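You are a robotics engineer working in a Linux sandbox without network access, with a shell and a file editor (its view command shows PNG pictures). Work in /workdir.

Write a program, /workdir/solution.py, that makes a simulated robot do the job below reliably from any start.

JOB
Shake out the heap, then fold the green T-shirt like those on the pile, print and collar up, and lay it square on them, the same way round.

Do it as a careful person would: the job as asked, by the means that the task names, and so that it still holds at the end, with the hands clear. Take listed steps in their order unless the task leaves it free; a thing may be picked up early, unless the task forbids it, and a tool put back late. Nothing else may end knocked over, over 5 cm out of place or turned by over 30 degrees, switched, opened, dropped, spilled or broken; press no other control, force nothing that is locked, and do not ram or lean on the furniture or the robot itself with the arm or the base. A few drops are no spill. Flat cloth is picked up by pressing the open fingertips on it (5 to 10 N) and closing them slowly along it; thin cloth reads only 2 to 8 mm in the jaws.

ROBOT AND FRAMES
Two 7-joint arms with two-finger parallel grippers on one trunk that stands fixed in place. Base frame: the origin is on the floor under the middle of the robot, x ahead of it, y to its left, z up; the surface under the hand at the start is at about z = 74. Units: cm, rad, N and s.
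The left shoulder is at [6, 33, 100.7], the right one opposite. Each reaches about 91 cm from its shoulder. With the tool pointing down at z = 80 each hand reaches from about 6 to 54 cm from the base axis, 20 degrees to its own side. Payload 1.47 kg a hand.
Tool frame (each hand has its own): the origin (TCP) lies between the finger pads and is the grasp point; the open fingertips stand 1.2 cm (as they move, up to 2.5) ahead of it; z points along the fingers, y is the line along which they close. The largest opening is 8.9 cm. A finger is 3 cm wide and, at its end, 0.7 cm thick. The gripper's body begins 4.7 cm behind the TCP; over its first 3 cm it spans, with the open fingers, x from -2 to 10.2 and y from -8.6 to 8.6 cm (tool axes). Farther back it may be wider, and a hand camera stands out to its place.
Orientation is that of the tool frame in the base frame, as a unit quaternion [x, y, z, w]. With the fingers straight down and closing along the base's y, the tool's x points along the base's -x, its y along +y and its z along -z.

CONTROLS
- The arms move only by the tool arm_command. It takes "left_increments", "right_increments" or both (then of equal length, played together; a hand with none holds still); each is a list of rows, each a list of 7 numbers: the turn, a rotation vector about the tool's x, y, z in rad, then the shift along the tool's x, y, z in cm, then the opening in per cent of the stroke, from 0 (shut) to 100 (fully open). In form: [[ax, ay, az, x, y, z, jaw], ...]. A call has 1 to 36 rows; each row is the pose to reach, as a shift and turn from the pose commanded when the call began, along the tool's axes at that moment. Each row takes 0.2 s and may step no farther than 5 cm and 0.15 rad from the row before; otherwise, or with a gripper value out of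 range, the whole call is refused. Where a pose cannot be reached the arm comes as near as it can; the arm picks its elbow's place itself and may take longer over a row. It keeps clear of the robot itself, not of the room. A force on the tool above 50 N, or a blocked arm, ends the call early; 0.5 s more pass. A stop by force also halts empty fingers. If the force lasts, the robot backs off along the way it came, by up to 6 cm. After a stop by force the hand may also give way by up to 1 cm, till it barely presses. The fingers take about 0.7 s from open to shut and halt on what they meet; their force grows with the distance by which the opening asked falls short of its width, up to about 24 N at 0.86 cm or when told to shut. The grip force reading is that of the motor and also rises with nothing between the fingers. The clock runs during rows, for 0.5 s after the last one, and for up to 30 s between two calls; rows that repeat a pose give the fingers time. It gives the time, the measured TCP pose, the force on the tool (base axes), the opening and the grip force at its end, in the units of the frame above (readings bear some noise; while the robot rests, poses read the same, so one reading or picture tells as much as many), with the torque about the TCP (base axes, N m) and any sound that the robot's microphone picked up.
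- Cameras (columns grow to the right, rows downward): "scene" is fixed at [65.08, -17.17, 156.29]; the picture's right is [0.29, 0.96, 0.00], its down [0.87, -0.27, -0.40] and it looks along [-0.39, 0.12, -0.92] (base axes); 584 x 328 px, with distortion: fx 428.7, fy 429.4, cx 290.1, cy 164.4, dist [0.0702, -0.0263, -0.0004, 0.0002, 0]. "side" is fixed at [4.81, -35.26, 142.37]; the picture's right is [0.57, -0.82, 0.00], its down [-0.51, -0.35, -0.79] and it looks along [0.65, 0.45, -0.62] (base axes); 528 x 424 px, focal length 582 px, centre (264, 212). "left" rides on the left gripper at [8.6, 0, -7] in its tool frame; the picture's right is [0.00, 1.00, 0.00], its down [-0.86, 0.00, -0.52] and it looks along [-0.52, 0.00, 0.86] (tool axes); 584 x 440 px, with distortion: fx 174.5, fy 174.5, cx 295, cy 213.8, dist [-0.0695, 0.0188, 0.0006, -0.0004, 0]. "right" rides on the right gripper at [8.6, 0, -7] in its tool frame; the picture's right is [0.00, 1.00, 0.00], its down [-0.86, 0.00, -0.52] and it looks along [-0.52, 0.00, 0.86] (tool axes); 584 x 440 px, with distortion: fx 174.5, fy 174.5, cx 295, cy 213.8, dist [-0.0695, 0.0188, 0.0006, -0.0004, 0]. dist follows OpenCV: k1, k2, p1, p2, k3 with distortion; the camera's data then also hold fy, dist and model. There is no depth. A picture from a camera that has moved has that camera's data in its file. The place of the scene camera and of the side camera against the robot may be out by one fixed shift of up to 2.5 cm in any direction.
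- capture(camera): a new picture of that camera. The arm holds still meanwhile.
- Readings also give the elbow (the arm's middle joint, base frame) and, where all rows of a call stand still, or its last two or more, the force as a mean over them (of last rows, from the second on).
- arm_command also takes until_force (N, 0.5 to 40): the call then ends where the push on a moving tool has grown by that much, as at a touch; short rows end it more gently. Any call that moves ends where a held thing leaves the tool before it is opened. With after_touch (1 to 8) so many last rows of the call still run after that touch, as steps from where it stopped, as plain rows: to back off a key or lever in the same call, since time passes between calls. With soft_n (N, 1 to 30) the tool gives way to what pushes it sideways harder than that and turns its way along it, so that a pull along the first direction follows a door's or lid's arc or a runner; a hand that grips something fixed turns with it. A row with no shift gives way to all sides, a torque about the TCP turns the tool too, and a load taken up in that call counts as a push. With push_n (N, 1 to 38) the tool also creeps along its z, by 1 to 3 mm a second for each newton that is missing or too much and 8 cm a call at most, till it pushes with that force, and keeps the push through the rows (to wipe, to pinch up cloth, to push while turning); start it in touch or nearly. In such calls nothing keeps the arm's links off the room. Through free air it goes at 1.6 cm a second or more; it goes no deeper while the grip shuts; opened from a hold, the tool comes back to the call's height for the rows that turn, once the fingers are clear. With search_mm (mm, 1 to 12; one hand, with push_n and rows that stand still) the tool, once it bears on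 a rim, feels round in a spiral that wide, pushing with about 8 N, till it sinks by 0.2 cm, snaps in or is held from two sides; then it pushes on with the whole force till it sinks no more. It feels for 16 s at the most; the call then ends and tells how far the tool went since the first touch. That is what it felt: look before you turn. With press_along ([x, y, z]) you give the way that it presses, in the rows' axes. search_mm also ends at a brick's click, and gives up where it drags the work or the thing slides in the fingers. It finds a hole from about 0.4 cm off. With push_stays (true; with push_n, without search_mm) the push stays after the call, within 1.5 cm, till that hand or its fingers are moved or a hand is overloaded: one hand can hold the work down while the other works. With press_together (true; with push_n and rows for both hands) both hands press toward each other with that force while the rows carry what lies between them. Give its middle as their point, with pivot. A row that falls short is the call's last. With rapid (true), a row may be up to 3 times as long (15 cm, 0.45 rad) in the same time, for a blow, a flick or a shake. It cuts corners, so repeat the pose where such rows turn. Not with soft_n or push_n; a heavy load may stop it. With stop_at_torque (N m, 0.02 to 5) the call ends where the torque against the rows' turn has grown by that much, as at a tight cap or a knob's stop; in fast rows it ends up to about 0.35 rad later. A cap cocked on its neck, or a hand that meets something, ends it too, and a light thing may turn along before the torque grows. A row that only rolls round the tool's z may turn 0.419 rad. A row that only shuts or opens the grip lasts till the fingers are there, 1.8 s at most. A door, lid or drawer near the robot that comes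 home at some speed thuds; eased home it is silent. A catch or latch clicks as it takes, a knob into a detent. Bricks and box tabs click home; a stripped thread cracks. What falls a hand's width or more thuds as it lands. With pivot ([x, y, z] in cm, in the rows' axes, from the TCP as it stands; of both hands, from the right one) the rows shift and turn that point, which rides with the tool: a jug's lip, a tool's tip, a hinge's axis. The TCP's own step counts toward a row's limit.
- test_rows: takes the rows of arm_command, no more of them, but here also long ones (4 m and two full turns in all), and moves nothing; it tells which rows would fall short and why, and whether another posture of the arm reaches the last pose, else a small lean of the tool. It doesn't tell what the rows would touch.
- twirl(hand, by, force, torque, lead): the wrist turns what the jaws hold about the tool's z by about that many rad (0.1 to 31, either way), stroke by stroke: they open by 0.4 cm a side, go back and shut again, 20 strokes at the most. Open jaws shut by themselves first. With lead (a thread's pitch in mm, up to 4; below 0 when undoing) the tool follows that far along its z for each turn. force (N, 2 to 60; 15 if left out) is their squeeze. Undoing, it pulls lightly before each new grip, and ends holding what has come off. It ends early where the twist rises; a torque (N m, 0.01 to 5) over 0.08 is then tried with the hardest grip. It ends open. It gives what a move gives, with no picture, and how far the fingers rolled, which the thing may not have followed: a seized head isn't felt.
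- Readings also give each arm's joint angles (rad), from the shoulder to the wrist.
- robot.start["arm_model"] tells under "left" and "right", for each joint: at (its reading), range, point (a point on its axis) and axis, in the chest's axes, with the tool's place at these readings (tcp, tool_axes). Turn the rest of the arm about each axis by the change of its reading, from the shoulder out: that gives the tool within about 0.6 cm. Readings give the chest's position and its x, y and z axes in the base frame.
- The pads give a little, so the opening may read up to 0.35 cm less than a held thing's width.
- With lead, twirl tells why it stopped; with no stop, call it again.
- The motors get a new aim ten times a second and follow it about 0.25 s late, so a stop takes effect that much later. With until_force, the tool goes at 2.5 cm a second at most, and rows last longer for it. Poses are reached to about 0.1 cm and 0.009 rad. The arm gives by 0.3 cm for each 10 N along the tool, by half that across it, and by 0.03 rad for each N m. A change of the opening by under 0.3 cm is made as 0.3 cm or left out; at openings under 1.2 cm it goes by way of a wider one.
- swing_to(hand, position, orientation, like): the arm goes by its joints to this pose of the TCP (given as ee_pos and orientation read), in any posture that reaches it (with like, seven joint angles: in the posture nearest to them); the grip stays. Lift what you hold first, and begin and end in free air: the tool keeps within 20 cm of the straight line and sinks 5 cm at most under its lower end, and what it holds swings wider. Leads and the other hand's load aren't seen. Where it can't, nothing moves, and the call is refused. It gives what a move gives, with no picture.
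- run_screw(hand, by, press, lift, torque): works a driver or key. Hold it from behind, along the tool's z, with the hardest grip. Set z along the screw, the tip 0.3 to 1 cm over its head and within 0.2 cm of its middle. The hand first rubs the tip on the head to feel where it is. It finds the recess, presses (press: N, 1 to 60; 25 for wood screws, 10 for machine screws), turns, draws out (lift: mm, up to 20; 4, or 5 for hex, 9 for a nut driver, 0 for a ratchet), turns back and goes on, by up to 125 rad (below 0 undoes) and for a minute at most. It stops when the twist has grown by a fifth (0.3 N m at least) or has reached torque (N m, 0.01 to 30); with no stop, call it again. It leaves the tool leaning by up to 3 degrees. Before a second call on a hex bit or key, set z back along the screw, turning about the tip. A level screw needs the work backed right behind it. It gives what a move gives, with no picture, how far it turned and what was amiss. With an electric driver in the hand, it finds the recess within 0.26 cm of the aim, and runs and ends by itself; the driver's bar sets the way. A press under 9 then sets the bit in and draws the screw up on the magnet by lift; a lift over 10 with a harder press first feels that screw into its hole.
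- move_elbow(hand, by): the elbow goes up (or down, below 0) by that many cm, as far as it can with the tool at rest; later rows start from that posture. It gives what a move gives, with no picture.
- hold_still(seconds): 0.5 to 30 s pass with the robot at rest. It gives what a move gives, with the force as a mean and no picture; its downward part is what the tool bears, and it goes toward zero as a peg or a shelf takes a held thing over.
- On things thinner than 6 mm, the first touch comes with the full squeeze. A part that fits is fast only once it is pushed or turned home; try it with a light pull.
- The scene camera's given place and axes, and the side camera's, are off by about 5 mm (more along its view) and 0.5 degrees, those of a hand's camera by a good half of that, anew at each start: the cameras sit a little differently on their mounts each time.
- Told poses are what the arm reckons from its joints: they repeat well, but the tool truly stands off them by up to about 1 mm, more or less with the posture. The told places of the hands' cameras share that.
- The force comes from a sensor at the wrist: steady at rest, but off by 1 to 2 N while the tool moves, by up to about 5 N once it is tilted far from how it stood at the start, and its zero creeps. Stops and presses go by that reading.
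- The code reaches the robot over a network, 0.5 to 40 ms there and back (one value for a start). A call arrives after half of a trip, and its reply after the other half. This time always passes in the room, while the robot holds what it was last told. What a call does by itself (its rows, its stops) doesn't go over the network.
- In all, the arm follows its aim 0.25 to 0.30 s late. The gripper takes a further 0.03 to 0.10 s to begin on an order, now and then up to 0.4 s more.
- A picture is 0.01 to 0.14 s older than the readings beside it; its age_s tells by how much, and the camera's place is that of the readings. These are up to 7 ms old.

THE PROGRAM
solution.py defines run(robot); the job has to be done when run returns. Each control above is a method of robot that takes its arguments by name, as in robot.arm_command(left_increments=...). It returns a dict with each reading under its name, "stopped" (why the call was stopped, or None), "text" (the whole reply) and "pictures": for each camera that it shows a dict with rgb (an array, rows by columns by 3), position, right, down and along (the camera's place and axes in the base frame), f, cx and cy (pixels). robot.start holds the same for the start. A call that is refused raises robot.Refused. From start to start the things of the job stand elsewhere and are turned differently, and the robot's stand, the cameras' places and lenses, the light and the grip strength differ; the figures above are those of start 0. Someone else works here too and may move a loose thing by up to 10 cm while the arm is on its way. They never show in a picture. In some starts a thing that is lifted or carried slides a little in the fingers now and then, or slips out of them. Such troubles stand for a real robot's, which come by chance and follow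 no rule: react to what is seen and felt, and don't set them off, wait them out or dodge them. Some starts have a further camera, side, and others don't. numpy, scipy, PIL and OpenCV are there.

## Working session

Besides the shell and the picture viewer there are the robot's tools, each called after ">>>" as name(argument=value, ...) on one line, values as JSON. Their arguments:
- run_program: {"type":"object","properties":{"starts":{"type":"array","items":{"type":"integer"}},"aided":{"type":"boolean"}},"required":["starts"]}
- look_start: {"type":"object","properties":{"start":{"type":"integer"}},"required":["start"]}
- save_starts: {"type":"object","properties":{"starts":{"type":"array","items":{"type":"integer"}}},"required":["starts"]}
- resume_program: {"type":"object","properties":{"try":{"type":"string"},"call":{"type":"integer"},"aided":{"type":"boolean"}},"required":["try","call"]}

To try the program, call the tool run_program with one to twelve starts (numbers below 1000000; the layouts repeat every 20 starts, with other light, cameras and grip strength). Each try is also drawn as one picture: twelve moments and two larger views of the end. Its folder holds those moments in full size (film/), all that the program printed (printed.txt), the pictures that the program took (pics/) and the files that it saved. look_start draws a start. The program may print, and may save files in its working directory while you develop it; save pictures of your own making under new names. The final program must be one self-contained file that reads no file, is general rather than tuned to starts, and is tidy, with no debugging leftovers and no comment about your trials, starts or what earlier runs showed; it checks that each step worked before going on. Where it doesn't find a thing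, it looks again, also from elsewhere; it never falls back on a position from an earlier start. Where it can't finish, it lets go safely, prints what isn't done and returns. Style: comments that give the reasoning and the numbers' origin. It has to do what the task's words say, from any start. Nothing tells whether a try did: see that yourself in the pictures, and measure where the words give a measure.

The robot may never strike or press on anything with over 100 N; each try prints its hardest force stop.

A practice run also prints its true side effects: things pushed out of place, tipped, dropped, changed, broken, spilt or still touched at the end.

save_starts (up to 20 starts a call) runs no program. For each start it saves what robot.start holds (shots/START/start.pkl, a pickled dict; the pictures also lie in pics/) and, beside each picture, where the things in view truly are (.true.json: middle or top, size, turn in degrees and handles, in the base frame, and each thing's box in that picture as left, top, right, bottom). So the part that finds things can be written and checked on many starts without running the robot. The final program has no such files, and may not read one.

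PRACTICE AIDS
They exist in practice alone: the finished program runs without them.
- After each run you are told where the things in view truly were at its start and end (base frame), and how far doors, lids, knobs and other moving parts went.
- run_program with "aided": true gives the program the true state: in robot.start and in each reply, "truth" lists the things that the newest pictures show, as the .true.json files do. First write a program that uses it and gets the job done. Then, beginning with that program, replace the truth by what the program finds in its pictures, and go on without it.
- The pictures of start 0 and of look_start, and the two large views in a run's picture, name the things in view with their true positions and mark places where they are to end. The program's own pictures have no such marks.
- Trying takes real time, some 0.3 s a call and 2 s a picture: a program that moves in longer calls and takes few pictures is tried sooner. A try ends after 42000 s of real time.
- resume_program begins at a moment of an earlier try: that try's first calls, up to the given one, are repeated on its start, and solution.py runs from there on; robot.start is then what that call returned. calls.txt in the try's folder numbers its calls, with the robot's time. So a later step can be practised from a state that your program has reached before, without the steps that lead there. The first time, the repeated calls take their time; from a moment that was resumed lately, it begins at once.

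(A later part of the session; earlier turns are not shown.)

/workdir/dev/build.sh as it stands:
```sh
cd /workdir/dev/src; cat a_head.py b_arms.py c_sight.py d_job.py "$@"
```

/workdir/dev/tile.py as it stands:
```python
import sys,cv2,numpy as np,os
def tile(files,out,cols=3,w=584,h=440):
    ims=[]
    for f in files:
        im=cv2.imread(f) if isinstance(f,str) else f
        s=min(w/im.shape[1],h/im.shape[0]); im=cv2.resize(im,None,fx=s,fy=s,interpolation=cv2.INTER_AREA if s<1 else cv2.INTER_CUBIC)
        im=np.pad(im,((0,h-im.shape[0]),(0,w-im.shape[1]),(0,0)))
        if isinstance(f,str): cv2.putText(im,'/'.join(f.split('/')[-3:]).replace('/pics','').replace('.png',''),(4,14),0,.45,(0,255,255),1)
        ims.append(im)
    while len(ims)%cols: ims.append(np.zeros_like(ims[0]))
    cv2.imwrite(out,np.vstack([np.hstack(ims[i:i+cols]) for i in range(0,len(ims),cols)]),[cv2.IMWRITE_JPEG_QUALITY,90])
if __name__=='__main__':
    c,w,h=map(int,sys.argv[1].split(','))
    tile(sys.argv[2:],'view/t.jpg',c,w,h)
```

```bash
cd /workdir; sed -n 420,780p solution.py
```

```text
    ink = (np.abs(left) < cone) + (np.abs(left) < 7.8) * (
        1.0 * (np.abs(down - 28.7) < 1.5) + 0.5 * (np.abs(down - 31.75) < 0.95))
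    ink = ndimage.gaussian_filter(ink, 1.6)[::2, ::2].ravel()
    return down[::2, ::2].ravel(), left[::2, ::2].ravel(), unit(ink - ink.mean())


PRINT = print_pattern()
PRINT_MIDDLE = 24.5       # collar tips to the centre of the ink


class Plan:
    """The table from above, put together from pictures: where cloth lies, and ink.

    With pile, what the pile hides counts as unseen. A tall heap looks larger than it
    is from any one side, so with tall only what all pictures show as cloth counts.
    """

    def __init__(self, pictures, level, pile=None, tall=False):
        points = np.dstack([GRID, np.full(GRID.shape[:2], level)])
        greens, inks, weights = [], [], []
        for picture in pictures:
            green, red, clear = np.moveaxis(picture.flatten(
                np.dstack([picture.green, picture.red, picture.clear]), level), -1, 0)
            seen = clear > 0.99
            if pile is not None:
                seen &= ~picture.shows_pile(pile, points)
            cloth = seen & (green > 0.5)
            # Ink is three to four times as red as the cloth; lit creases reach 1.6.
            shade = np.median(red[cloth]) if cloth.any() else 255
            greens.append(green)
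            inks.append(np.clip((red / shade - 1.5) / 1.7, 0, 1))
            weights.append(seen / np.sum((points - picture.eye) ** 2, axis=-1) ** 2)
        greens, weights = np.array(greens), np.array(weights)
        self.seen = weights.sum(axis=0) > 0
        share = weights / (weights.sum(axis=0) + 1e-30)
        green = np.where(share > 0, greens, 1).min(axis=0) if tall else (share * greens).sum(axis=0)
        self.cloth = ndimage.binary_fill_holes(ndimage.binary_opening(self.seen & (green > 0.5)))
        self.pale = (share * inks).sum(axis=0)
        self.ink = self.pale * shrink(self.cloth, 0.6)
        self.shirt = largest(self.cloth)
        self.anywhere = ((share > 0) & (greens > 0.5)).any(axis=0)
        self.radius = 6 if tall else 10     # so far around a tip the cloth lies low

    def find_print(self, near=None):
        """The frame of the shirt whose print shows best, or None; near limits the search."""
        density = ndimage.gaussian_filter(self.ink, 5 * CELLS)
        if near is not None:
            density *= np.linalg.norm(GRID - near.point(PRINT_MIDDLE, 0), axis=-1) < 13
        middle = GRID.reshape(-1, 2)[np.argmax(density)]

        def frame(fit):
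            return Frame(*(fit[:2] + way(fit[2]) * PRINT_MIDDLE), fit[2])

        def misfit(fit):
            ink = sample(self.ink, frame(fit).point(*PRINT[:2]))
            return -(ink @ PRINT[2]) / (np.linalg.norm(ink - ink.mean()) + 1e-6)

        turns = np.arange(-180, 180, 8) if near is None else near.facing + np.arange(-32, 33, 8)
        guess = min((np.r_[middle + way(turn) * shift, turn] for turn in turns
                     for shift in (-1.5, 0, 1.5)), key=misfit)
        best = minimize(misfit, guess, method='Nelder-Mead', options={
            'initial_simplex': guess + np.vstack([np.zeros(3), np.diag([1, 1, 5])]), 'xatol': 0.02})
        self.match = -best.fun
        return frame(best.x) if self.match > 0.75 else None    # a flat print gives over 0.9

    def farthest(self, direction, among=True):
        """The shirt's outermost point in this direction."""
        places = GRID[self.shirt & among]
        if len(places) == 0:
            raise Trouble('the shirt is not where it was laid')
        reach = places @ unit(direction)
        return places[reach > reach.max() - 0.4].mean(axis=0)

    def edge(self, start, direction, limit):
        """How far the shirt goes on from start, or None where its end is not seen."""
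        steps = np.arange(0, limit, 0.1)
        places = start + steps[:, None] * direction
        end = int(np.argmax(sample(self.shirt, places) < 0.5))
        beyond = places[end] + 0.5 * direction
        return steps[end] if end and sample(self.seen, [beyond])[0] > 0.99 else None

    def lobes(self):
        """Tips that stick out of the shirt's bulk, with their inward direction, best first."""
        if area(self.shirt) < 100:
            return []
        # What is tall shows larger, so this centre lies under the bulk.
        moments = cv2.moments(cv2.convexHull(GRID[largest(self.anywhere)].astype(np.float32)))
        centre = np.array([moments['m10'], moments['m01']]) / moments['m00']
        places, found = GRID[self.shirt], []
        reach = np.linalg.norm(places - centre, axis=1)
        while len(found) < 8 and reach.max() > 0:
            tip = places[np.argmax(reach)]
            near = np.linalg.norm(places - tip, axis=1) < 8
            tip = places[near & (reach > reach.max() - 0.4)].mean(axis=0)
            found.append((tip, unit(places[near].mean(axis=0) - tip + 1e-6)))
            reach[near] = 0
        return found

    def shift_in(self, closer, place):
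        """How far the outline around place lies off in a closer plan; None if it has changed."""
        near = closer.seen & self.seen & (np.linalg.norm(GRID - place, axis=-1) < self.radius)
        places, now = GRID[near][::3], closer.cloth[near][::3]
        if len(places) < 100:
            return np.zeros(2)
        shifts = np.mgrid[-2.5:2.6:0.25, -2.5:2.6:0.25].reshape(2, -1).T
        known = sample(self.seen, places - shifts[:, None])
        wrong = np.abs(sample(self.cloth, places - shifts[:, None]) - now) * known
        wrong = wrong.sum(axis=1) / known.sum(axis=1)
        # Along a straight edge any shift fits, so the smaller one is preferred.
        best = np.argmin(wrong + 0.004 * np.sum(shifts ** 2, axis=1))
        return shifts[best] if wrong[best] < 0.12 else None

    def follow(self, closer, place):
        """A place that was found by the outline, as the closer plan has it."""
        shift = self.shift_in(closer, place)
        return None if shift is None else place + shift

    def confirm(self, closer, place):
        """A place that was found by the print, if the closer plan shows the shirt unmoved."""
        shift = self.shift_in(closer, place)
        return None if shift is None or np.linalg.norm(shift) > 1.8 else place


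# ---------------------------------------------------------------- the job

class Job:
    def __init__(self, robot):
        self.robot = robot
        self.arms = Arms(robot)
        self.casts = {}         # each camera's colour cast, from its first picture
        self.pile = None
        self.on_pile = False    # whether the shirt has been put on the pile
        self.strict = True      # whether there is time left to redo a poor fold

    # ------------------------------------------------------------ looking

    def picture(self, hand):
        picture = Picture(self.robot.capture(camera=hand)['pictures'][hand], self.casts.get(hand))
        self.casts[hand] = picture.cast
        return picture

    def track_pile(self, picture):
        """The pile may be moved at any time, so it is found anew wherever it shows."""
        self.pile = Plan([picture], PILE_TOP).find_print(self.pile) or self.pile

    def look(self, hands=HANDS, x=38, y=-12):
        """Pictures from 50 above the table, the hands 40 apart around (x, y).

        The yaws keep the last joints off their stops and overlap the two views.
        """
        yaws = {'left': 10, 'right': -35}
        self.arms.move({hand: at((x, y + 20 * SIDE[hand]), 120, yaws[hand], (8, 0), OPEN)
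                        for hand in hands}, step=12)
        for hand in hands:
            self.arms.untwist(hand)
        pictures = [self.picture(hand) for hand in hands]
        if hands[0] == 'left':
            self.track_pile(pictures[0])
        return pictures

    def survey(self, hands=HANDS, level=TABLE + 0.4):
        pictures = self.look(hands)
        return Plan(pictures, level, self.pile)

    def find_pile(self):
        for x, y in ((38, -12), (38, 4), (54, 0), (46, -24)):
            self.look(x=x, y=y)
            if self.pile:
                return
        raise Trouble('the pile was not found')

    def middle_line(self):
        """The y on which to lay the shirt: its body beside the pile, its sleeve off the tray."""
        edge = self.pile.point([0, PILE_LENGTH], -HALF_PILE)[:, 1].min()
        return float(np.clip(edge - HALF_BODY - 6, -18, -12))

    def off_pile(self, place, margin):
        """The nearest place that is at least margin from the pile."""
        down, left = self.pile.measure(place)
        beside = HALF_PILE + margin + left
        beyond = PILE_LENGTH / 2 + margin - abs(down - PILE_LENGTH / 2)
        if min(beside, beyond) <= 0:
            return place
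        if beside < beyond:
            return self.pile.point(down, left - beside)
        return self.pile.point(down + np.sign(down - PILE_LENGTH / 2) * beyond, left)

    # ------------------------------------------------------------ taking hold

    def pinch(self, targets, level=TABLE + 0.2, opening=5, hover=9, correct=None):
        """Pinch up the cloth at {hand: (place, yaw)}. Returns the places, None if it failed.

        correct(closer plan, place) gives a better place from a picture taken above it,
        or None if the shirt has moved.
        """
        arms = self.arms

        def above(height):
            return {hand: pinch_aim(hand, place, yaw, level + height, opening)
                    for hand, (place, yaw) in targets.items()}

        arms.move(above(hover), step=12)
        if correct:
            for hand, (place, yaw) in list(targets.items()):
                place = correct(Plan([self.picture(hand)], level + 0.2, self.pile), place)
                if place is None:
                    return None
                # The fingers are 3 wide and must come down on neither the pile nor the tray.
                x, y = self.off_pile(place, 3.5)
                targets[hand] = (np.array([x, max(y, RIGHT_LIMIT)]), yaw)
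        arms.move(dict(above(2), rows=2), above(0.6))
        arms.shut(list(targets), push=7)    # the task asks for 5 to 10 N
        if all(arms.holds(hand) for hand in targets):
            return {hand: place for hand, (place, _) in targets.items()}
        arms.release(list(targets))
        return None

    def pinch_tip(self, plan, hand, tip, inward, **how):
        """One finger beyond a tip and one on the cloth, so that the very tip is held."""
        arms, other = self.arms, OTHER[hand]
        yaw = heading(inward) - 90 * SIDE[hand]
        if arms.holds(other):
            yaw = nearest(yaw, 105 * SIDE[hand], 180)      # either finger will do
        else:
            # The shirt will hang from this hand. With this yaw the finger on the cloth is
            # the lower one when the arm reaches up, so the shirt hangs without a twist.
            # The wrist turns 150 either way from the middle of its range.
            middle = heading(tip - shoulder(hand)[:2]) + 180 * SIDE[hand]
            yaw = np.clip(nearest(yaw, middle), middle - 150, middle + 150)
            aside = SIDE[other] * max(SIDE[other] * tip[1] + 30, 10)
            arms.move({other: at((38, aside), 120, 90 * SIDE[other]),
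                       hand: at(tip, 106, yaw, (0, 0))}, step=12)
            arms.untwist(hand)
        return self.pinch({hand: (tip + 2.1 * inward, yaw)}, correct=plan.follow, **how)

    def take_lobe(self):
        """Pinch the part that sticks out of the heap furthest; returns the hand that has it."""
        for attempt in range(6):
            plan = Plan(self.look(), TABLE + 1, self.pile, tall=True)
            x, y = 59, (-24, 4)[attempt % 2]       # where to look if nothing shows from there
            if plan.shirt.any():
                x, y = GRID[plan.shirt].mean(axis=0)
            # Seen from both its sides, the heap's height does not widen it.
            pictures = self.look(x=np.clip(x + 9, 38, 68), y=np.clip(y, -24, 4))
            plan = Plan(pictures, TABLE + 1, self.pile, tall=True)
            choices = [(hand, tip, inward) for tip, inward in plan.lobes() for hand in HANDS
                       if np.linalg.norm(tip - shoulder(hand)[:2]) < 76      # in reach
                       and tip[0] > NEAR_EDGE + 2 and tip[1] > RIGHT_LIMIT + 6
                       and np.allclose(self.off_pile(tip, 2), tip)]
            if not choices:
                continue
            hand, tip, inward = choices[attempt // 3 * 2 % len(choices)]
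            if self.pinch_tip(plan, hand, tip, inward, level=TABLE + 0.8, hover=15):
                return hand
        raise Trouble('the heap could not be found or pinched')

    def take_back(self):
        """Pinch the shirt off the pile, in the middle, where the fingers meet no edge of that."""
        for down in (18, 12, 24):
            if self.pinch({'left': (self.pile.point(down, 0), 90)}, level=PACKET_PRESSED):
                self.on_pile = False
                return 'left'
        self.on_pile = False
        raise Trouble('the shirt could not be taken off the pile')

    def take_lowest(self, holder):
        """Hang the shirt from holder and take its lowest tip. Returns the span between them.

        The other hand comes from the side, nearly level, with its camera below it: the
        tip then shows against the room, and the fingers close across the cloth.
        """
        arms, taker, side = self.arms, OTHER[holder], SIDE[holder]
        top = np.array([50, -4 + 10 * side, 165])      # the arm's full reach
        bearing = 100 * side
        ahead = np.r_[way(bearing) * np.sin(np.radians(75)), -np.cos(np.radians(75))]
        aside = np.r_[way(bearing - 90 * side), 0]

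        def facing(tip, back, out=0.0):
            return {taker: at(tip - back * ahead + out * aside, None, bearing - 360 * side,
                              way(bearing) * 75, OPEN)}

        def sight():
            picture = self.picture(taker)
            return picture.eye, picture.lowest_ray(self.pile)

        if arms.place(holder)[2] < 100:
            arms.move({holder: at(z=104), taker: at(yaw=-110 * side)})
        arms.move({holder: at(top, None, 90 * side, (0, 0)), 'ease': True,
                   **facing(np.r_[top[:2], 84], 27, 7)}, {holder: at(), 'rows': 3}, step=12)
        for _ in range(3):
            arms.check_hold(holder)
            # A first line of sight, cut with the upright plane under the holding hand.
            eye, ray = sight()
            tip = eye + ray * ((top - eye)[:2] @ way(bearing)) / (ray[:2] @ way(bearing))
            for back, out in ((15, -5), (9, 3)):       # closer ones, each cut with the one before
                tip[2] = max(tip[2], 80.5)
                arms.move(dict(facing(tip + 1.6 * UP, back, out), rows=3))
                (old_eye, old_ray), (eye, ray) = (eye, ray), sight()
                depth = np.linalg.lstsq(np.c_[ray, -old_ray], old_eye - eye, rcond=None)[0][0]
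                expected = (tip - eye) @ ray
                tip = eye + ray * np.clip(depth, expected - back / 2, expected + back / 2)
            # 1.6 above the tip it fills the 3 wide fingers; the camera must clear the table.
            arms.move(dict(facing(np.r_[tip[:2], max(tip[2] + 1.6, 84)], -0.3), rows=3))
            arms.shut([taker])
            if arms.holds(taker):
                return np.linalg.norm(tip - top)
            arms.move({taker: at(jaw=OPEN), 'rows': 2}, dict(facing(tip + 2 * UP, 25, 7), rows=6))
        raise Trouble('the lowest tip of the shirt could not be taken')

    # ------------------------------------------------------------ spreading

    def lay_diagonal(self, holder, at_corner):
        """Lay the shirt down by its diagonal and let go of one end; returns both ends.

        The lowest point is always an end of a diagonal, so if the first hold was not at a
        corner, the second is, and the hands change roles.
        """
        arms, middle = self.arms, np.array([40, -10.0])
        for changes in range(3):
            span, taker, side = self.take_lowest(holder), OTHER[holder], SIDE[holder]
            yaws = (90, -270) if holder == 'left' else (270, -90)
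            # Its own weight stretches the hanging shirt by 3; it is carried without that.
            apart = min(span - 3, DIAGONAL - 1.5)
            arms.move({holder: at((46, -4 + 26 * side), 146),
                       taker: at((46, -4 - 10 * side), 104, lean=way(100 * side) * 55)},
                      abreast(middle, 10, apart, 122, yaws), dict(both(), rows=2))
            arms.check_hold(*HANDS)
            if changes == 2 or span > DIAGONAL - 6 and (at_corner or changes):
                break
            arms.move({holder: at(jaw=OPEN), 'rows': 3})
            holder = taker
        # Drawn 10 degrees to the left, the trailing part stays off the pile.
        end = abreast(middle + 35 * way(10), 10, apart, 80, yaws)
        end['left'][2] = 83     # this hand ends over the pile
        arms.move(abreast(middle + 8 * way(10), 10, apart, 113, yaws), end, step=7)
        arms.check_hold(*HANDS)
        ends = {hand: arms.place(hand)[:2] for hand in HANDS}
        arms.release([taker], opening=4)
        return ends

    def read_diagonal(self, plan, ends):
        """What trails behind the laid diagonal: its tip and the way that points, the hand
        that should take it, and the hand that may stay on meanwhile, if any."""
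        leftward = unit(ends['left'] - ends['right'])
        backward = way(heading(leftward) + 90)
        along, behind = (GRID - ends['right']) @ leftward, (GRID - ends['right']) @ backward
        if area(plan.shirt & (behind > 26)) < 80:       # an open shirt has 300 there
            # It is wound round this diagonal, and unwinds only when hung by another tip.
            tip = plan.farthest(backward)
            return tip, backward, 'left' if tip[1] > -10 else 'right', None
        # From a corner of the hem the outline runs hollow, by way of the armpit; from a
        # sleeve it bulges over the shoulder. Either way it is 3 or more off its chord.
        depths = [6, 20, behind[plan.shirt].max() - 2]
        start, bend, end = (plan.farthest(-leftward, np.abs(behind - depth) < 1) @ leftward
                            for depth in depths)
        sleeve_end = 'left' if bend > np.interp(20, depths[::2], [start, end]) else 'right'
        outward = unit(backward - SIDE[sleeve_end] * leftward)
        tip = plan.farthest(outward, behind > 24)
        # Pleats may hide most of the print, but the back shows no ink at all.
        chest = (np.abs(along - 36 - 5 * SIDE[sleeve_end]) < 12) & (np.abs(behind - 14) < 9)
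        if area(chest & (plan.pale > 0.5)) > 0.5:
```

```bash
cd /workdir; sed -n 780,1089p solution.py
```

```text
        if area(chest & (plan.pale > 0.5)) > 0.5:
            return tip, outward, OTHER[sleeve_end], sleeve_end
        # With the back up, each sleeve lies at the hand that must not have it.
        return tip, outward, sleeve_end, None

    def take_trailing(self, ends):
        """Pinch what trails behind the diagonal; returns the hand that has it."""
        arms = self.arms
        for _ in range(4):
            holding = arms.holding()
            plan = self.survey([hand for hand in HANDS if hand not in holding])
            tip, outward, taker, keeper = self.read_diagonal(plan, ends)
            if holding and holding != [keeper]:
                arms.release(holding, opening=4)
            elif self.pinch_tip(plan, taker, tip, -outward):
                return taker
        raise Trouble('the trailing tip of the shirt could not be pinched')

    def take_sleeves(self, holder, at_corner):
        """From one hand's hold, get a sleeve tip into each hand, the print facing ahead."""
        for _ in range(4):
            holder = self.take_trailing(self.lay_diagonal(holder, at_corner))
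            if self.arms.holds(OTHER[holder]):
                return
            at_corner = True
        raise Trouble('the sleeves were not found')

    def lay_by_sleeves(self):
        """With the tips 56 apart (they span 71) the body hangs straight and lands hem first.

        The hem touches down while moving ahead, so that it trails and is not turned under.
        """
        arms, y = self.arms, max(self.middle_line(), -16)

        def hold(x, z, **leg):
            return abreast((x, y), 0, 56, z, **leg)

        arms.move(both(z=91), hold(46, 132), hold(26, 138, ease=True, rows=5),
                  hold(26, 138, rows=2))
        arms.check_hold(*HANDS)
        arms.move(hold(28, 130), hold(44, 121), hold(80, 80), step=7)
        arms.check_hold(*HANDS)
        arms.release(HANDS)

    def take_hem(self):
        """Pinch both corners of the hem, which lies toward the robot; returns their distance."""
        for _ in range(3):
            plan = self.survey()
            near = GRID[..., 0] < plan.farthest((-1, 0))[0] + 20
            left, right = (plan.farthest((-1, SIDE[hand]), near) for hand in HANDS)
            width, facing = np.linalg.norm(left - right), heading(left - right) - 90
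            hem = np.linspace(left, right, 12)[1:-1]
            if not (abs(width - 2 * HALF_BODY) < 8
                    and sample(plan.shirt, hem + 4 * way(facing)).mean() > 0.85
                    and sample(plan.shirt, hem - 4 * way(facing)).mean() < 0.15):
                raise Trouble('the hem does not lie open')
            # 1.7 in from both edges, the corner is between the fingers.
            places = self.pinch({
                hand: (corner + 1.7 * (way(facing) - SIDE[hand] * way(facing + 90)),
                       facing + 90 * SIDE[hand]) for hand, corner in zip(HANDS, (left, right))},
                correct=plan.follow)
            if places:
                return np.linalg.norm(places['left'] - places['right'])
        raise Trouble('the corners of the hem could not be pinched')

    def shake_and_spread(self, span):
        """Shake the shirt out by its hem and draw it flat, collar toward the robot.

        The top is hardly deeper than the shirt is long, so the collar is let down 5
        before its near edge and drawn up over it, which keeps the shirt taut.
        """
        arms, y = self.arms, self.middle_line()

        def hold(x, z, **leg):
            return abreast((x, y), 0, max(span + 1, 42.5), z, **leg)

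        arms.move(hold(48, 104), hold(44, 144, ease=True), step=12)
        arms.check_hold(*HANDS)
        # Rapid rows cut corners, so each end of a stroke is given twice.
        arms.move(*[hold(44, z, step=13) for z in (154, 154, 142, 142) * 2],
                  hold(NEAR_EDGE - 5, 146, ease=True, rows=6), hold(NEAR_EDGE - 5, 146, rows=2))
        arms.check_hold(*HANDS)
        arms.move(hold(NEAR_EDGE - 3, 136), hold(83, 81), hold(86, 78), step=6)
        arms.check_hold(*HANDS)
        arms.release(HANDS)

    # ------------------------------------------------------------ folding

    def take_middle(self):
        """Pinch both sides of the flat shirt at its cross fold; returns their distance."""
        for _ in range(3):
            plan = self.survey()
            shirt = plan.find_print()
            if shirt is None:
                raise Trouble('the spread shirt does not show its print')
            targets, middle = {}, shirt.point(CROSS_FOLD, 0)
            facing = nearest(shirt.facing + 180, 0)
            for hand in HANDS:
                outward = way(facing + 90) * SIDE[hand]
                side = plan.edge(middle, outward, 30) or HALF_BODY
                if side < HALF_BODY - 5 or abs(facing) > 30:
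                    raise Trouble('the shirt does not lie flat')
                place = middle + outward * (min(side, HALF_BODY + 2.5) - 2.2)
                targets[hand] = (place, facing + 90 * SIDE[hand])
            places = self.pinch(targets, correct=plan.confirm)
            if places:
                return np.linalg.norm(places['left'] - places['right'])
        raise Trouble('the sides of the shirt could not be pinched')

    def fold_hem_under(self, span):
        """Lift the shirt till both halves hang free, and draw it down away from the robot.

        The hands keep 1 wider than they took it, or the fold would sag. The path is shallow
        where the ends touch down, so that these trail.
        """
        arms, y = self.arms, self.middle_line()
        start = (arms.place('left')[0] + arms.place('right')[0]) / 2

        def hold(x, z, **leg):
            return abreast((x, y), 0, span + 1, z, **leg)

        arms.move(hold(start - 6, 98), hold(start - 14, 116), hold(22, 116, ease=True),
                  hold(22, 116, rows=2), step=8)
        arms.check_hold(*HANDS)
        arms.move(hold(24, 110), hold(42, 102), hold(62, 83), hold(67, 77.5), step=6)
        arms.check_hold(*HANDS)
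        arms.release(HANDS, away=(1, 0), opening=3)

    def take_side(self):
        """Pinch the halved shirt on its side fold, the one toward the pile.

        Returns its frame, its length, and how far below the collar each hand holds it.
        """
        for _ in range(3):
            plan = self.survey(level=TABLE + 0.8)
            shirt = plan.find_print()
            if shirt is None or abs(nearest(shirt.facing, 180) - 180) > 30:
                raise Trouble('the halved shirt does not show its print')
            folds = [20 + (plan.edge(shirt.point(20, left), -way(shirt.facing), 25) or 0)
                     for left in (-HALF_PILE, 0, HALF_PILE)]
            if np.abs(np.subtract(folds, CROSS_FOLD)).max() > (2.2 if self.strict else 5):
                raise Trouble('the cross fold is out of place')
            # The hem lies hidden below and ends about 28 from the fold; the left hand must
            # catch it too. Any nearer than 23, the hands would touch.
            downs = {'left': folds[0] - 25.5, 'right': folds[0] - 1.7}
            targets = {hand: (shirt.point(downs[hand], -HALF_PILE),
                              nearest(shirt.facing, 180) + SIDE_YAW[hand]) for hand in HANDS}
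            # The hands turn while they are still apart.
            self.arms.move({hand: at(place + [0, 4 if hand == 'left' else -20], 102, yaw, (0, 0))
                            for hand, (place, yaw) in targets.items()})
            # Four layers need a wider bite than two.
            if self.pinch(targets, TABLE + 0.5, opening=6, correct=plan.confirm):
                return shirt, np.mean(folds), downs
        raise Trouble('the side fold could not be pinched')

    def lay_on_pile(self, shirt, length, downs):
        """Hang the shirt from its side fold, turn it like the pile and lay it in a zigzag.

        The far side hangs lowest. It is laid first, going left; at the pile's left edge
        the hands turn back, which makes that fold, and draw the front over it. The near
        side, hanging behind the front, is drawn under it on the way to the right edge.
        """
        arms = self.arms
        span, grip = downs['right'] - downs['left'], (downs['left'] + downs['right']) / 2

        def carry(middle, facing, z, **leg):
            aims = {hand: at(middle + way(facing) * SIDE[hand] * span / 2, z,
                             facing + SIDE_YAW[hand], (0, 0)) for hand in HANDS}
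            # The left wrist meets its stop 25 degrees short of the arm's own direction.
            left = aims['left']
            left[3] = max(left[3], heading(left[:3] - shoulder('left')) + 25)
            return dict(aims, **leg)

        start, facing = shirt.point(grip, 4 - HALF_PILE), nearest(shirt.facing, 180)
        arms.move(carry(start, facing, 90), carry(start, facing, 126), step=9)
        arms.check_hold(*HANDS)
        self.track_pile(self.picture('left'))
        pile, leftward = self.pile, way(self.pile.facing + 90)
        # Middle goes on middle; the pile's lower shirt lies about 1 further toward the collar.
        edge = pile.point((PILE_LENGTH - 1 - length) / 2 + grip, -HALF_PILE)

        def over(across, height, ahead, leans, **leg):
            """Fingertips so far left of the pile's right edge, above it and toward its collar."""
            aims = carry(edge + across * leftward + ahead * way(pile.facing), pile.facing,
                         PILE_TOP + height, **leg)
            for hand, lean in zip(HANDS, leans):
                aims[hand][:3] += 2.5 * np.r_[-leftward * way(lean)[1], way(lean)[0]]
                aims[hand][4:6] = leftward * lean
            return aims

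        goal = edge - 10 * leftward
        arms.move(*[carry(start + (goal - start) * part, facing + (pile.facing - facing) * part,
                          126 + 6 * min(1, 3 * part)) for part in np.linspace(0.1, 1, 10)],
                  over(2, 52, 1.5, (0, 35), ease=True), over(2, 52, 1.5, (0, 35), rows=3), step=9)
        arms.check_hold(*HANDS)
        self.on_pile = True
        # The far sleeve touches down at a height of 48, and at 26 only the front still
        # hangs. It hangs 1.5 askew, toward its heavier folded end, which ahead makes up for.
        # The right arm gets to the pile's left edge only with its fingers pointing there.
        arms.move(over(8, 48, 1.5, (0, 45)), over(31.5, 26, 1.5, (0, 60)), step=5)
        arms.check_hold(*HANDS)
        # The way back keeps within the front's width of the left fold, so as not to drag
        # it, and ends 2.5 short, as the cloth that the fingers have gathered falls there.
        arms.move(over(27.5, 19, 0.75, (0, 60)), over(3.9, 4.5, 0, (7, 15)),
                  over(2.5, 2, 0, (15, 15)), step=4)
        arms.check_hold(*HANDS)
        arms.release(HANDS, away=-leftward, opening=2.5, height=5)
        arms.move({'left': at(z=100, lean=(0, 0)), 'right': at((36, -20), 105)})

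    def pat_flat(self):
        """Press the side folds down: they stand up where they were pinched, and most at the
        left corner, where two folds cross. Fingers wide apart would leave a hump between them.
        """
        corner = [(32, 11.5), (29, 11.5), (32, 8)]
        for down, left in (*corner, (32, -11), (10, -11), (10, 11), (32.5, 12.3)):
            place, yaw = self.pile.point(down, left), self.pile.facing + 90
            above, pressed = ({'left': pinch_aim('left', place, yaw, PACKET_PRESSED + height, 2)}
                              for height in (5, 0))
            self.arms.move(above, dict(pressed, step=3), dict(pressed, rows=2))
            self.arms.move(above)

    def check_packet(self):
        """Measure the laid shirt from straight above, against the task's 2.5 and 1.5."""
        pile = self.pile
        middle = pile.point(PILE_LENGTH / 2, 3.5)       # the camera is 8.6 right of the hand
        self.arms.move({'left': at(middle, 118, pile.facing + 90, (0, 0), OPEN)})
        picture = self.picture('left')
        shirt = Plan([picture], PACKET_TOP).find_print(pile)
        if shirt is None:
            raise Trouble('the folded shirt does not show its print')
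        left = pile.measure(shirt.point(PRINT_MIDDLE, 0))[1]
        if abs(left) > 2.5 or abs(nearest(shirt.facing - pile.facing, 0)) > 7:
            raise Trouble('the shirt does not lie square on the pile')
        # The folds are round, so the outline lies halfway up the shirt.
        down, left = pile.measure(GRID[Plan([picture], (PILE_TOP + PACKET_TOP) / 2 + 0.6).shirt])
        if down.min() < -3:
            raise Trouble('something sticks out at the collar')
        for out, along, size in ((down, left, PILE_LENGTH), (left, down, HALF_PILE),
                                 (-left, down, HALF_PILE)):
            # How far each strip reaches, of twelve that run toward this edge.
            strips = np.digitize(along, np.linspace(along.min(), along.max(), 13)[1:-1])
            reach = [out[strips == strip].max() for strip in np.unique(strips)]
            if abs(np.median(reach) - size) > 2.2:
                raise Trouble("an edge of the shirt is off the pile's")
            if max(reach) > min(np.median(reach) + 2, size + 3):
                raise Trouble('something sticks out of the folded shirt')

    # ------------------------------------------------------------ the whole

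    def regroup(self):
        """After a mishap, part the hands; returns the one that still has the shirt, if any."""
        arms = self.arms
        holder = next(iter(arms.holding()), None)
        opening = dict({hand: at(jaw=5) for hand in HANDS if hand != holder}, rows=3)
        rising = {hand: at(z=max(arms.place(hand)[2], 86)) for hand in HANDS}
        outward = {hand: -10 + SIDE[hand] * max(SIDE[hand] * (arms.place(hand)[1] + 10), 22)
                   for hand in HANDS}
        right, left = ({hand: at((np.nan, outward[hand]))} for hand in ('right', 'left'))
        # Either hand may be in the other's way; at the pile, the right is under the left arm.
        for leg in (opening, rising, right, left, right):
            with suppress(Trouble):
                arms.move(leg)
        arms.move({hand: at((45, outward[hand]), np.clip(arms.place(hand)[2], 112, 150),
                            90 * SIDE[hand], (0, 0)) for hand in HANDS})
        return holder

    def attempt(self, first):
        """The whole job, from wherever the shirt is now."""
        holder = None if first else self.regroup()
        if self.pile is None:
            self.find_pile()
        if holder is None:
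            holder = self.take_back() if self.on_pile else self.take_lobe()
        self.on_pile = False
        # Only a lobe of the untouched heap can be trusted to be a corner.
        self.take_sleeves(holder, at_corner=first)
        self.lay_by_sleeves()
        self.shake_and_spread(self.take_hem())
        self.fold_hem_under(self.take_middle())
        self.lay_on_pile(*self.take_side())
        self.pat_flat()
        self.check_packet()

    def let_go(self):
        """Put down what a hand still holds, in the middle of the table, and clear the hands."""
        with suppress(Trouble, self.robot.Refused):
            holder = self.regroup()
            if holder:
                self.arms.move({holder: at((50, -10 + 10 * SIDE[holder]), 112)},
                               {holder: at((62, np.nan), 80)}, step=6)
        with suppress(Trouble, self.robot.Refused):
            self.arms.release(HANDS, opening=5)


def run(robot):
    job = Job(robot)
    for attempt in range(8):
        # A pass takes about 150 s; none is begun after 600 s.
        job.strict = job.arms.last['t'] < 400 and attempt < 6
        try:
            job.attempt(first=attempt == 0)
            print('The shirt is folded and lies on the pile.')
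            return
        except (Trouble, robot.Refused) as trouble:
            reason = str(trouble)
            print(f'Pass {attempt + 1}: {reason}.')
        if job.arms.last['t'] > 600:
            break
    job.let_go()
    print(f'Not done: the shirt is not neatly folded on the pile, as {reason}.')
```

```bash
cd /workdir; cp solution.py dev/old/final_016.py; rm -rf dev/old/src_016; cp -r dev/src dev/old/src_016; timeout 500 python3 dev/kin2.py "(3,)" 2>&1 | tail -15; cmp solution.py dev/old/final_016.py && echo same
```

```text
3 0 left 
3 0 right 
3 1 left 1:arms 4-4 1.2 | 2:arms 4-4 1.2
3 1 right 1:arms 4-4 1.2 | 2:arms 13-3 1.2
3 2 left 
3 2 right 
3 3 left 1:arms 13-8 1.0 | 2:arms 13-8 -0.0
3 3 right 1:arms 13-8 1.0 | 2:arms 13-8 -0.0
same
```

>>> run_program(starts=[100,101,102,103,104,105], aided=false)

```text
start 100: the program ran to its end; ended at 142 s after 93 calls; force stops 0; side effects: none; picture: runs/016_start100/film.png
truly, at the start (base frame, cm): green t-shirt middle [54.6, -7.7, 78.4], its own corners (two of the hem, then the upper outer ends) [[64.0, -6.9, 74.4], [53.6, -9.6, 74.2], [62.7, 4.8, 75.2], [61.5, -13.7, 74.1]], the middle of its top edge [43.7, -4.6, 74.5], 12% lying open; folded green t-shirt middle [51.6, 26.1, 76.9], turned -82.0 degrees; folded green t-shirt middle [53.0, 27.5, 74.9], turned -84.0 degrees; green capped bottle middle [32.0, -56.6, 82.8], turned -90.0 degrees; tasting glass middle [42.5, -56.6, 78.3], turned -90.0 degrees
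truly, at the end (base frame, cm): green t-shirt middle [50.0, 26.4, 78.9], its own corners (two of the hem, then the upper outer ends) [[62.3, 29.3, 78.1], [61.9, 20.8, 79.4], [55.0, 31.5, 79.0], [56.8, 23.4, 78.0]], the middle of its top edge [68.5, 28.2, 78.1], 31% lying open; folded green t-shirt middle [51.6, 26.1, 76.9], turned -82.0 degrees; folded green t-shirt middle [53.0, 27.5, 74.9], turned -84.0 degrees; green capped bottle middle [32.0, -56.6, 82.8], turned -90.0 degrees
The shirt is folded and lies on the pile.

start 101: the program ran to its end; ended at 150 s after 94 calls; force stops 0; side effects: none; picture: runs/016_start101/film.png
truly, at the start (base frame, cm): green t-shirt middle [54.6, -7.7, 78.4], its own corners (two of the hem, then the upper outer ends) [[64.0, -6.9, 74.4], [53.6, -9.6, 74.2], [62.7, 4.8, 75.2], [61.5, -13.7, 74.1]], the middle of its top edge [43.7, -4.6, 74.5], 12% lying open; folded green t-shirt middle [44.9, 28.5, 76.9], turned -82.0 degrees; folded green t-shirt middle [46.3, 29.9, 74.9], turned -85.0 degrees; green capped bottle middle [32.0, -56.6, 82.8], turned -90.0 degrees
truly, at the end (base frame, cm): green t-shirt middle [43.3, 29.6, 79.0], its own corners (two of the hem, then the upper outer ends) [[57.7, 32.4, 78.1], [58.0, 26.9, 78.1], [49.0, 34.9, 79.8], [48.0, 25.3, 78.0]], the middle of its top edge [60.6, 32.4, 78.1], 29% lying open; folded green t-shirt middle [44.9, 28.5, 76.9], turned -82.0 degrees; folded green t-shirt middle [46.3, 29.9, 74.9], turned -85.0 degrees; green capped bottle middle [32.0, -56.6, 82.8], turned -90.0 degrees
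The shirt is folded and lies on the pile.

start 102: the program ran to its end; ended at 148 s after 93 calls; force stops 0; side effects: none; picture: runs/016_start102/film.png
truly, at the start (base frame, cm): green t-shirt middle [53.0, -3.2, 78.4], its own corners (two of the hem, then the upper outer ends) [[43.6, -4.0, 74.4], [54.0, -1.4, 74.2], [45.0, -15.8, 75.2], [46.1, 2.7, 74.1]], the middle of its top edge [63.9, -6.4, 74.5], 12% lying open; folded green t-shirt middle [51.8, 29.1, 76.9], turned -97.0 degrees; folded green t-shirt middle [53.4, 28.9, 74.9], turned -99.0 degrees
truly, at the end (base frame, cm): green t-shirt middle [49.9, 29.7, 78.9], its own corners (two of the hem, then the upper outer ends) [[63.4, 31.0, 78.1], [59.8, 21.5, 79.4], [57.6, 33.9, 78.9], [53.4, 25.3, 78.3]], the middle of its top edge [68.2, 27.0, 78.1], 30% lying open; folded green t-shirt middle [51.8, 29.1, 76.9], turned -97.0 degrees; folded green t-shirt middle [53.4, 28.9, 74.9], turned -99.0 degrees; green capped bottle middle [32.0, -56.6, 82.8], turned -90.0 degrees
The shirt is folded and lies on the pile.

start 103: the program ran to its end; ended at 147 s after 95 calls; force stops 0; side effects: none; picture: runs/016_start103/film.png
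truly, at the start (base frame, cm): green t-shirt middle [53.0, -3.2, 78.4], its own corners (two of the hem, then the upper outer ends) [[43.6, -4.0, 74.4], [54.0, -1.4, 74.2], [45.0, -15.8, 75.2], [46.1, 2.7, 74.1]], the middle of its top edge [63.9, -6.4, 74.5], 12% lying open; folded green t-shirt middle [53.6, 26.8, 76.9], turned -101.0 degrees; folded green t-shirt middle [55.1, 27.0, 74.9], turned -103.0 degrees
truly, at the end (base frame, cm): green t-shirt middle [51.7, 27.3, 79.1], its own corners (two of the hem, then the upper outer ends) [[63.9, 25.7, 78.1], [64.0, 18.5, 79.0], [59.5, 31.2, 78.9], [54.8, 22.3, 78.0]], the middle of its top edge [70.0, 24.1, 78.1], 29% lying open; folded green t-shirt middle [53.6, 26.8, 76.9], turned -101.0 degrees; folded green t-shirt middle [55.1, 27.0, 74.9], turned -103.0 degrees; green capped bottle middle [32.0, -56.6, 82.8], turned -90.0 degrees
The shirt is folded and lies on the pile.

start 104: the program ran to its end; ended at 154 s after 102 calls; force stops 0; side effects: none; picture: runs/016_start104/film.png
truly, at the start (base frame, cm): green t-shirt middle [54.6, -7.7, 78.4], its own corners (two of the hem, then the upper outer ends) [[64.0, -6.9, 74.4], [53.6, -9.6, 74.2], [62.7, 4.8, 75.2], [61.5, -13.7, 74.1]], the middle of its top edge [43.7, -4.6, 74.5], 12% lying open; folded green t-shirt middle [47.5, 26.4, 76.9], turned -101.0 degrees; folded green t-shirt middle [49.0, 26.6, 74.9], turned -103.0 degrees; green capped bottle middle [32.0, -56.6, 82.8], turned -90.0 degrees; tasting glass middle [42.5, -56.6, 78.3], turned -90.0 degrees
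truly, at the end (base frame, cm): green t-shirt middle [45.9, 28.0, 79.0], its own corners (two of the hem, then the upper outer ends) [[58.0, 27.0, 78.1], [55.4, 22.5, 78.9], [53.0, 31.7, 78.8], [49.4, 21.5, 78.2]], the middle of its top edge [64.6, 24.2, 78.1], 29% lying open; folded green t-shirt middle [47.5, 26.4, 76.9], turned -101.0 degrees; folded green t-shirt middle [49.0, 26.6, 74.9], turned -103.0 degrees; green capped bottle middle [32.0, -56.6, 82.8], turned -90.0 degrees
The shirt is folded and lies on the pile.

start 105: the program ran to its end; ended at 143 s after 93 calls; force stops 0; side effects: none; picture: runs/016_start105/film.png
truly, at the start (base frame, cm): green t-shirt middle [53.0, -3.2, 78.4], its own corners (two of the hem, then the upper outer ends) [[43.6, -4.0, 74.4], [54.0, -1.4, 74.2], [45.0, -15.8, 75.2], [46.1, 2.7, 74.1]], the middle of its top edge [63.9, -6.4, 74.5], 12% lying open; folded green t-shirt middle [50.2, 27.5, 76.9], turned -89.0 degrees; folded green t-shirt middle [52.0, 28.0, 74.9], turned -91.0 degrees; green capped bottle middle [32.0, -56.6, 82.8], turned -90.0 degrees
truly, at the end (base frame, cm): green t-shirt middle [48.5, 28.8, 79.0], its own corners (two of the hem, then the upper outer ends) [[60.9, 30.9, 78.1], [61.5, 22.7, 79.1], [54.3, 34.1, 78.9], [53.6, 24.1, 78.0]], the middle of its top edge [67.3, 28.7, 78.1], 30% lying open; folded green t-shirt middle [50.2, 27.5, 76.9], turned -89.0 degrees; folded green t-shirt middle [52.0, 28.0, 74.9], turned -91.0 degrees; green capped bottle middle [32.0, -56.6, 82.8], turned -90.0 degrees
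The shirt is folded and lies on the pile.
```

```bash
cd /workdir; cmp solution.py dev/old/final_016.py && echo same; cat dev/last.py; python3 dev/last.py 016_start{100,101,102,103,104,105}
```

```text
same
# top views (check_packet's picture) of finished packets, in the pile's frame, with measures
import sys,re,glob,subprocess; sys.path.insert(0,'/workdir/dev')
from geo import load, project
from tile import tile
exec(subprocess.check_output('bash /workdir/dev/build.sh',shell=True).decode())
def top(f,pile,z,s=10):
    p=load(f); D,Lf=np.meshgrid(np.arange(-6,42,1/s),np.arange(20,-20,-1/s),indexing='ij')
    uv=project(p,np.dstack([pile.point(D,Lf),np.full(D.shape,z)])).astype(np.float32)
    im=cv2.remap(p['rgb'],uv[...,0],uv[...,1],cv2.INTER_CUBIC); g=120/np.median(im[...,1][100:380,100:300])
    im=np.clip(im*g,0,255).astype(np.uint8)[:,:,::-1].copy()
    cv2.rectangle(im,(int((20-HALF_PILE)*s),6*s),(int((20+HALF_PILE)*s),int((6+PILE_LENGTH)*s)),(0,0,255),1); return im
ims=[]
for run in sys.argv[1:]:
    fs=sorted(glob.glob('/workdir/runs/%s/pics/*_left.png'%run))[1:]
    cast=Picture(load(fs[0])).cast; pile=None
    pile=Plan([Picture(load(fs[0]),cast)],PILE_TOP).find_print()
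    import os
    if os.path.exists('/workdir/runs/%s/log.txt'%run):
        k=0; stage=''; lastk=None
        for l in open('/workdir/runs/%s/log.txt'%run):
            if l.startswith('> '): stage=l.split()[1]
            if l.startswith('< find_print F') and stage=='lay_on_pile': pile=Frame(*[float(x) for x in re.findall(r'-?[\d.]+',l)[:3]])
            if re.match(r'  \d+ cap left',l):
                k+=1
                if stage=='check_packet': lastk=k; lastpile=pile
        if lastk is None: continue
        fs=fs[:lastk]; pile=lastpile
    pic=Picture(load(fs[-1]),cast); pl=Plan([pic],PACKET_TOP); sh=pl.find_print(pile); txt=run
    if sh:
        d,l=pile.measure(sh.point(PRINT_MIDDLE,0)); txt+=' print down%+.1f left%+.1f turn%+.1f'%(d-PRINT_MIDDLE,l,nearest(sh.facing-pile.facing,0))
    down,left=pile.measure(GRID[Plan([pic],(PILE_TOP+PACKET_TOP)/2+.6).shirt]); txt+=' top %.1f'%down.min()
    for nm,out,along,size in (('fold',down,left,PILE_LENGTH),('L',left,down,HALF_PILE),('R',-left,down,HALF_PILE)):
        st=np.digitize(along,np.linspace(along.min(),along.max(),13)[1:-1]); r=np.array([out[st==k].max() for k in np.unique(st)])-size
        txt+=' | %s %+.1f %+.1f %+.1f max%+.1f'%(nm,r[2],np.median(r),r[-3],r.max())
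    print(txt); im=top(fs[-1],pile,79.3); cv2.putText(im,run,(4,16),0,.55,(0,255,255),1); ims.append(im)
tile(ims,'/workdir/view/t.jpg',min(len(ims),4 if len(ims)>6 else 3),400 if len(ims)<=8 else 360,480 if len(ims)<=8 else 432)
016_start100 print down-1.5 left-0.1 turn-0.9 top -0.9 | fold -0.2 -0.5 -0.3 max-0.1 | L +0.8 +0.9 +1.0 max+1.1 | R +0.3 +0.1 +0.2 max+0.6
016_start101 print down-0.9 left+0.8 turn+1.9 top -0.5 | fold -0.3 -0.6 -0.3 max-0.3 | L +0.5 +0.7 +0.7 max+1.1 | R +0.3 -0.1 -0.1 max+0.5
016_start102 print down-1.7 left-0.5 turn-0.2 top -1.4 | fold -0.4 -0.4 +0.0 max+0.2 | L +0.2 +0.4 +0.3 max+0.5 | R +0.6 +0.4 +0.1 max+0.7
016_start103 print down-1.0 left-0.8 turn+0.8 top -0.5 | fold -0.3 -0.2 +0.8 max+0.8 | L -0.3 -0.3 -0.5 max-0.0 | R +0.6 +0.5 +0.5 max+0.7
016_start104 print down-1.8 left+1.1 turn+0.0 top -1.6 | fold -0.3 -0.4 -0.1 max-0.1 | L +1.4 +1.4 +1.1 max+1.4 | R -0.5 -1.0 -1.2 max-0.5
016_start105 print down-1.8 left+0.3 turn-0.7 top -1.6 | fold -0.4 -0.6 -0.4 max-0.4 | L +0.8 +0.8 +0.8 max+1.2 | R -0.0 -0.1 -0.1 max+0.3
```

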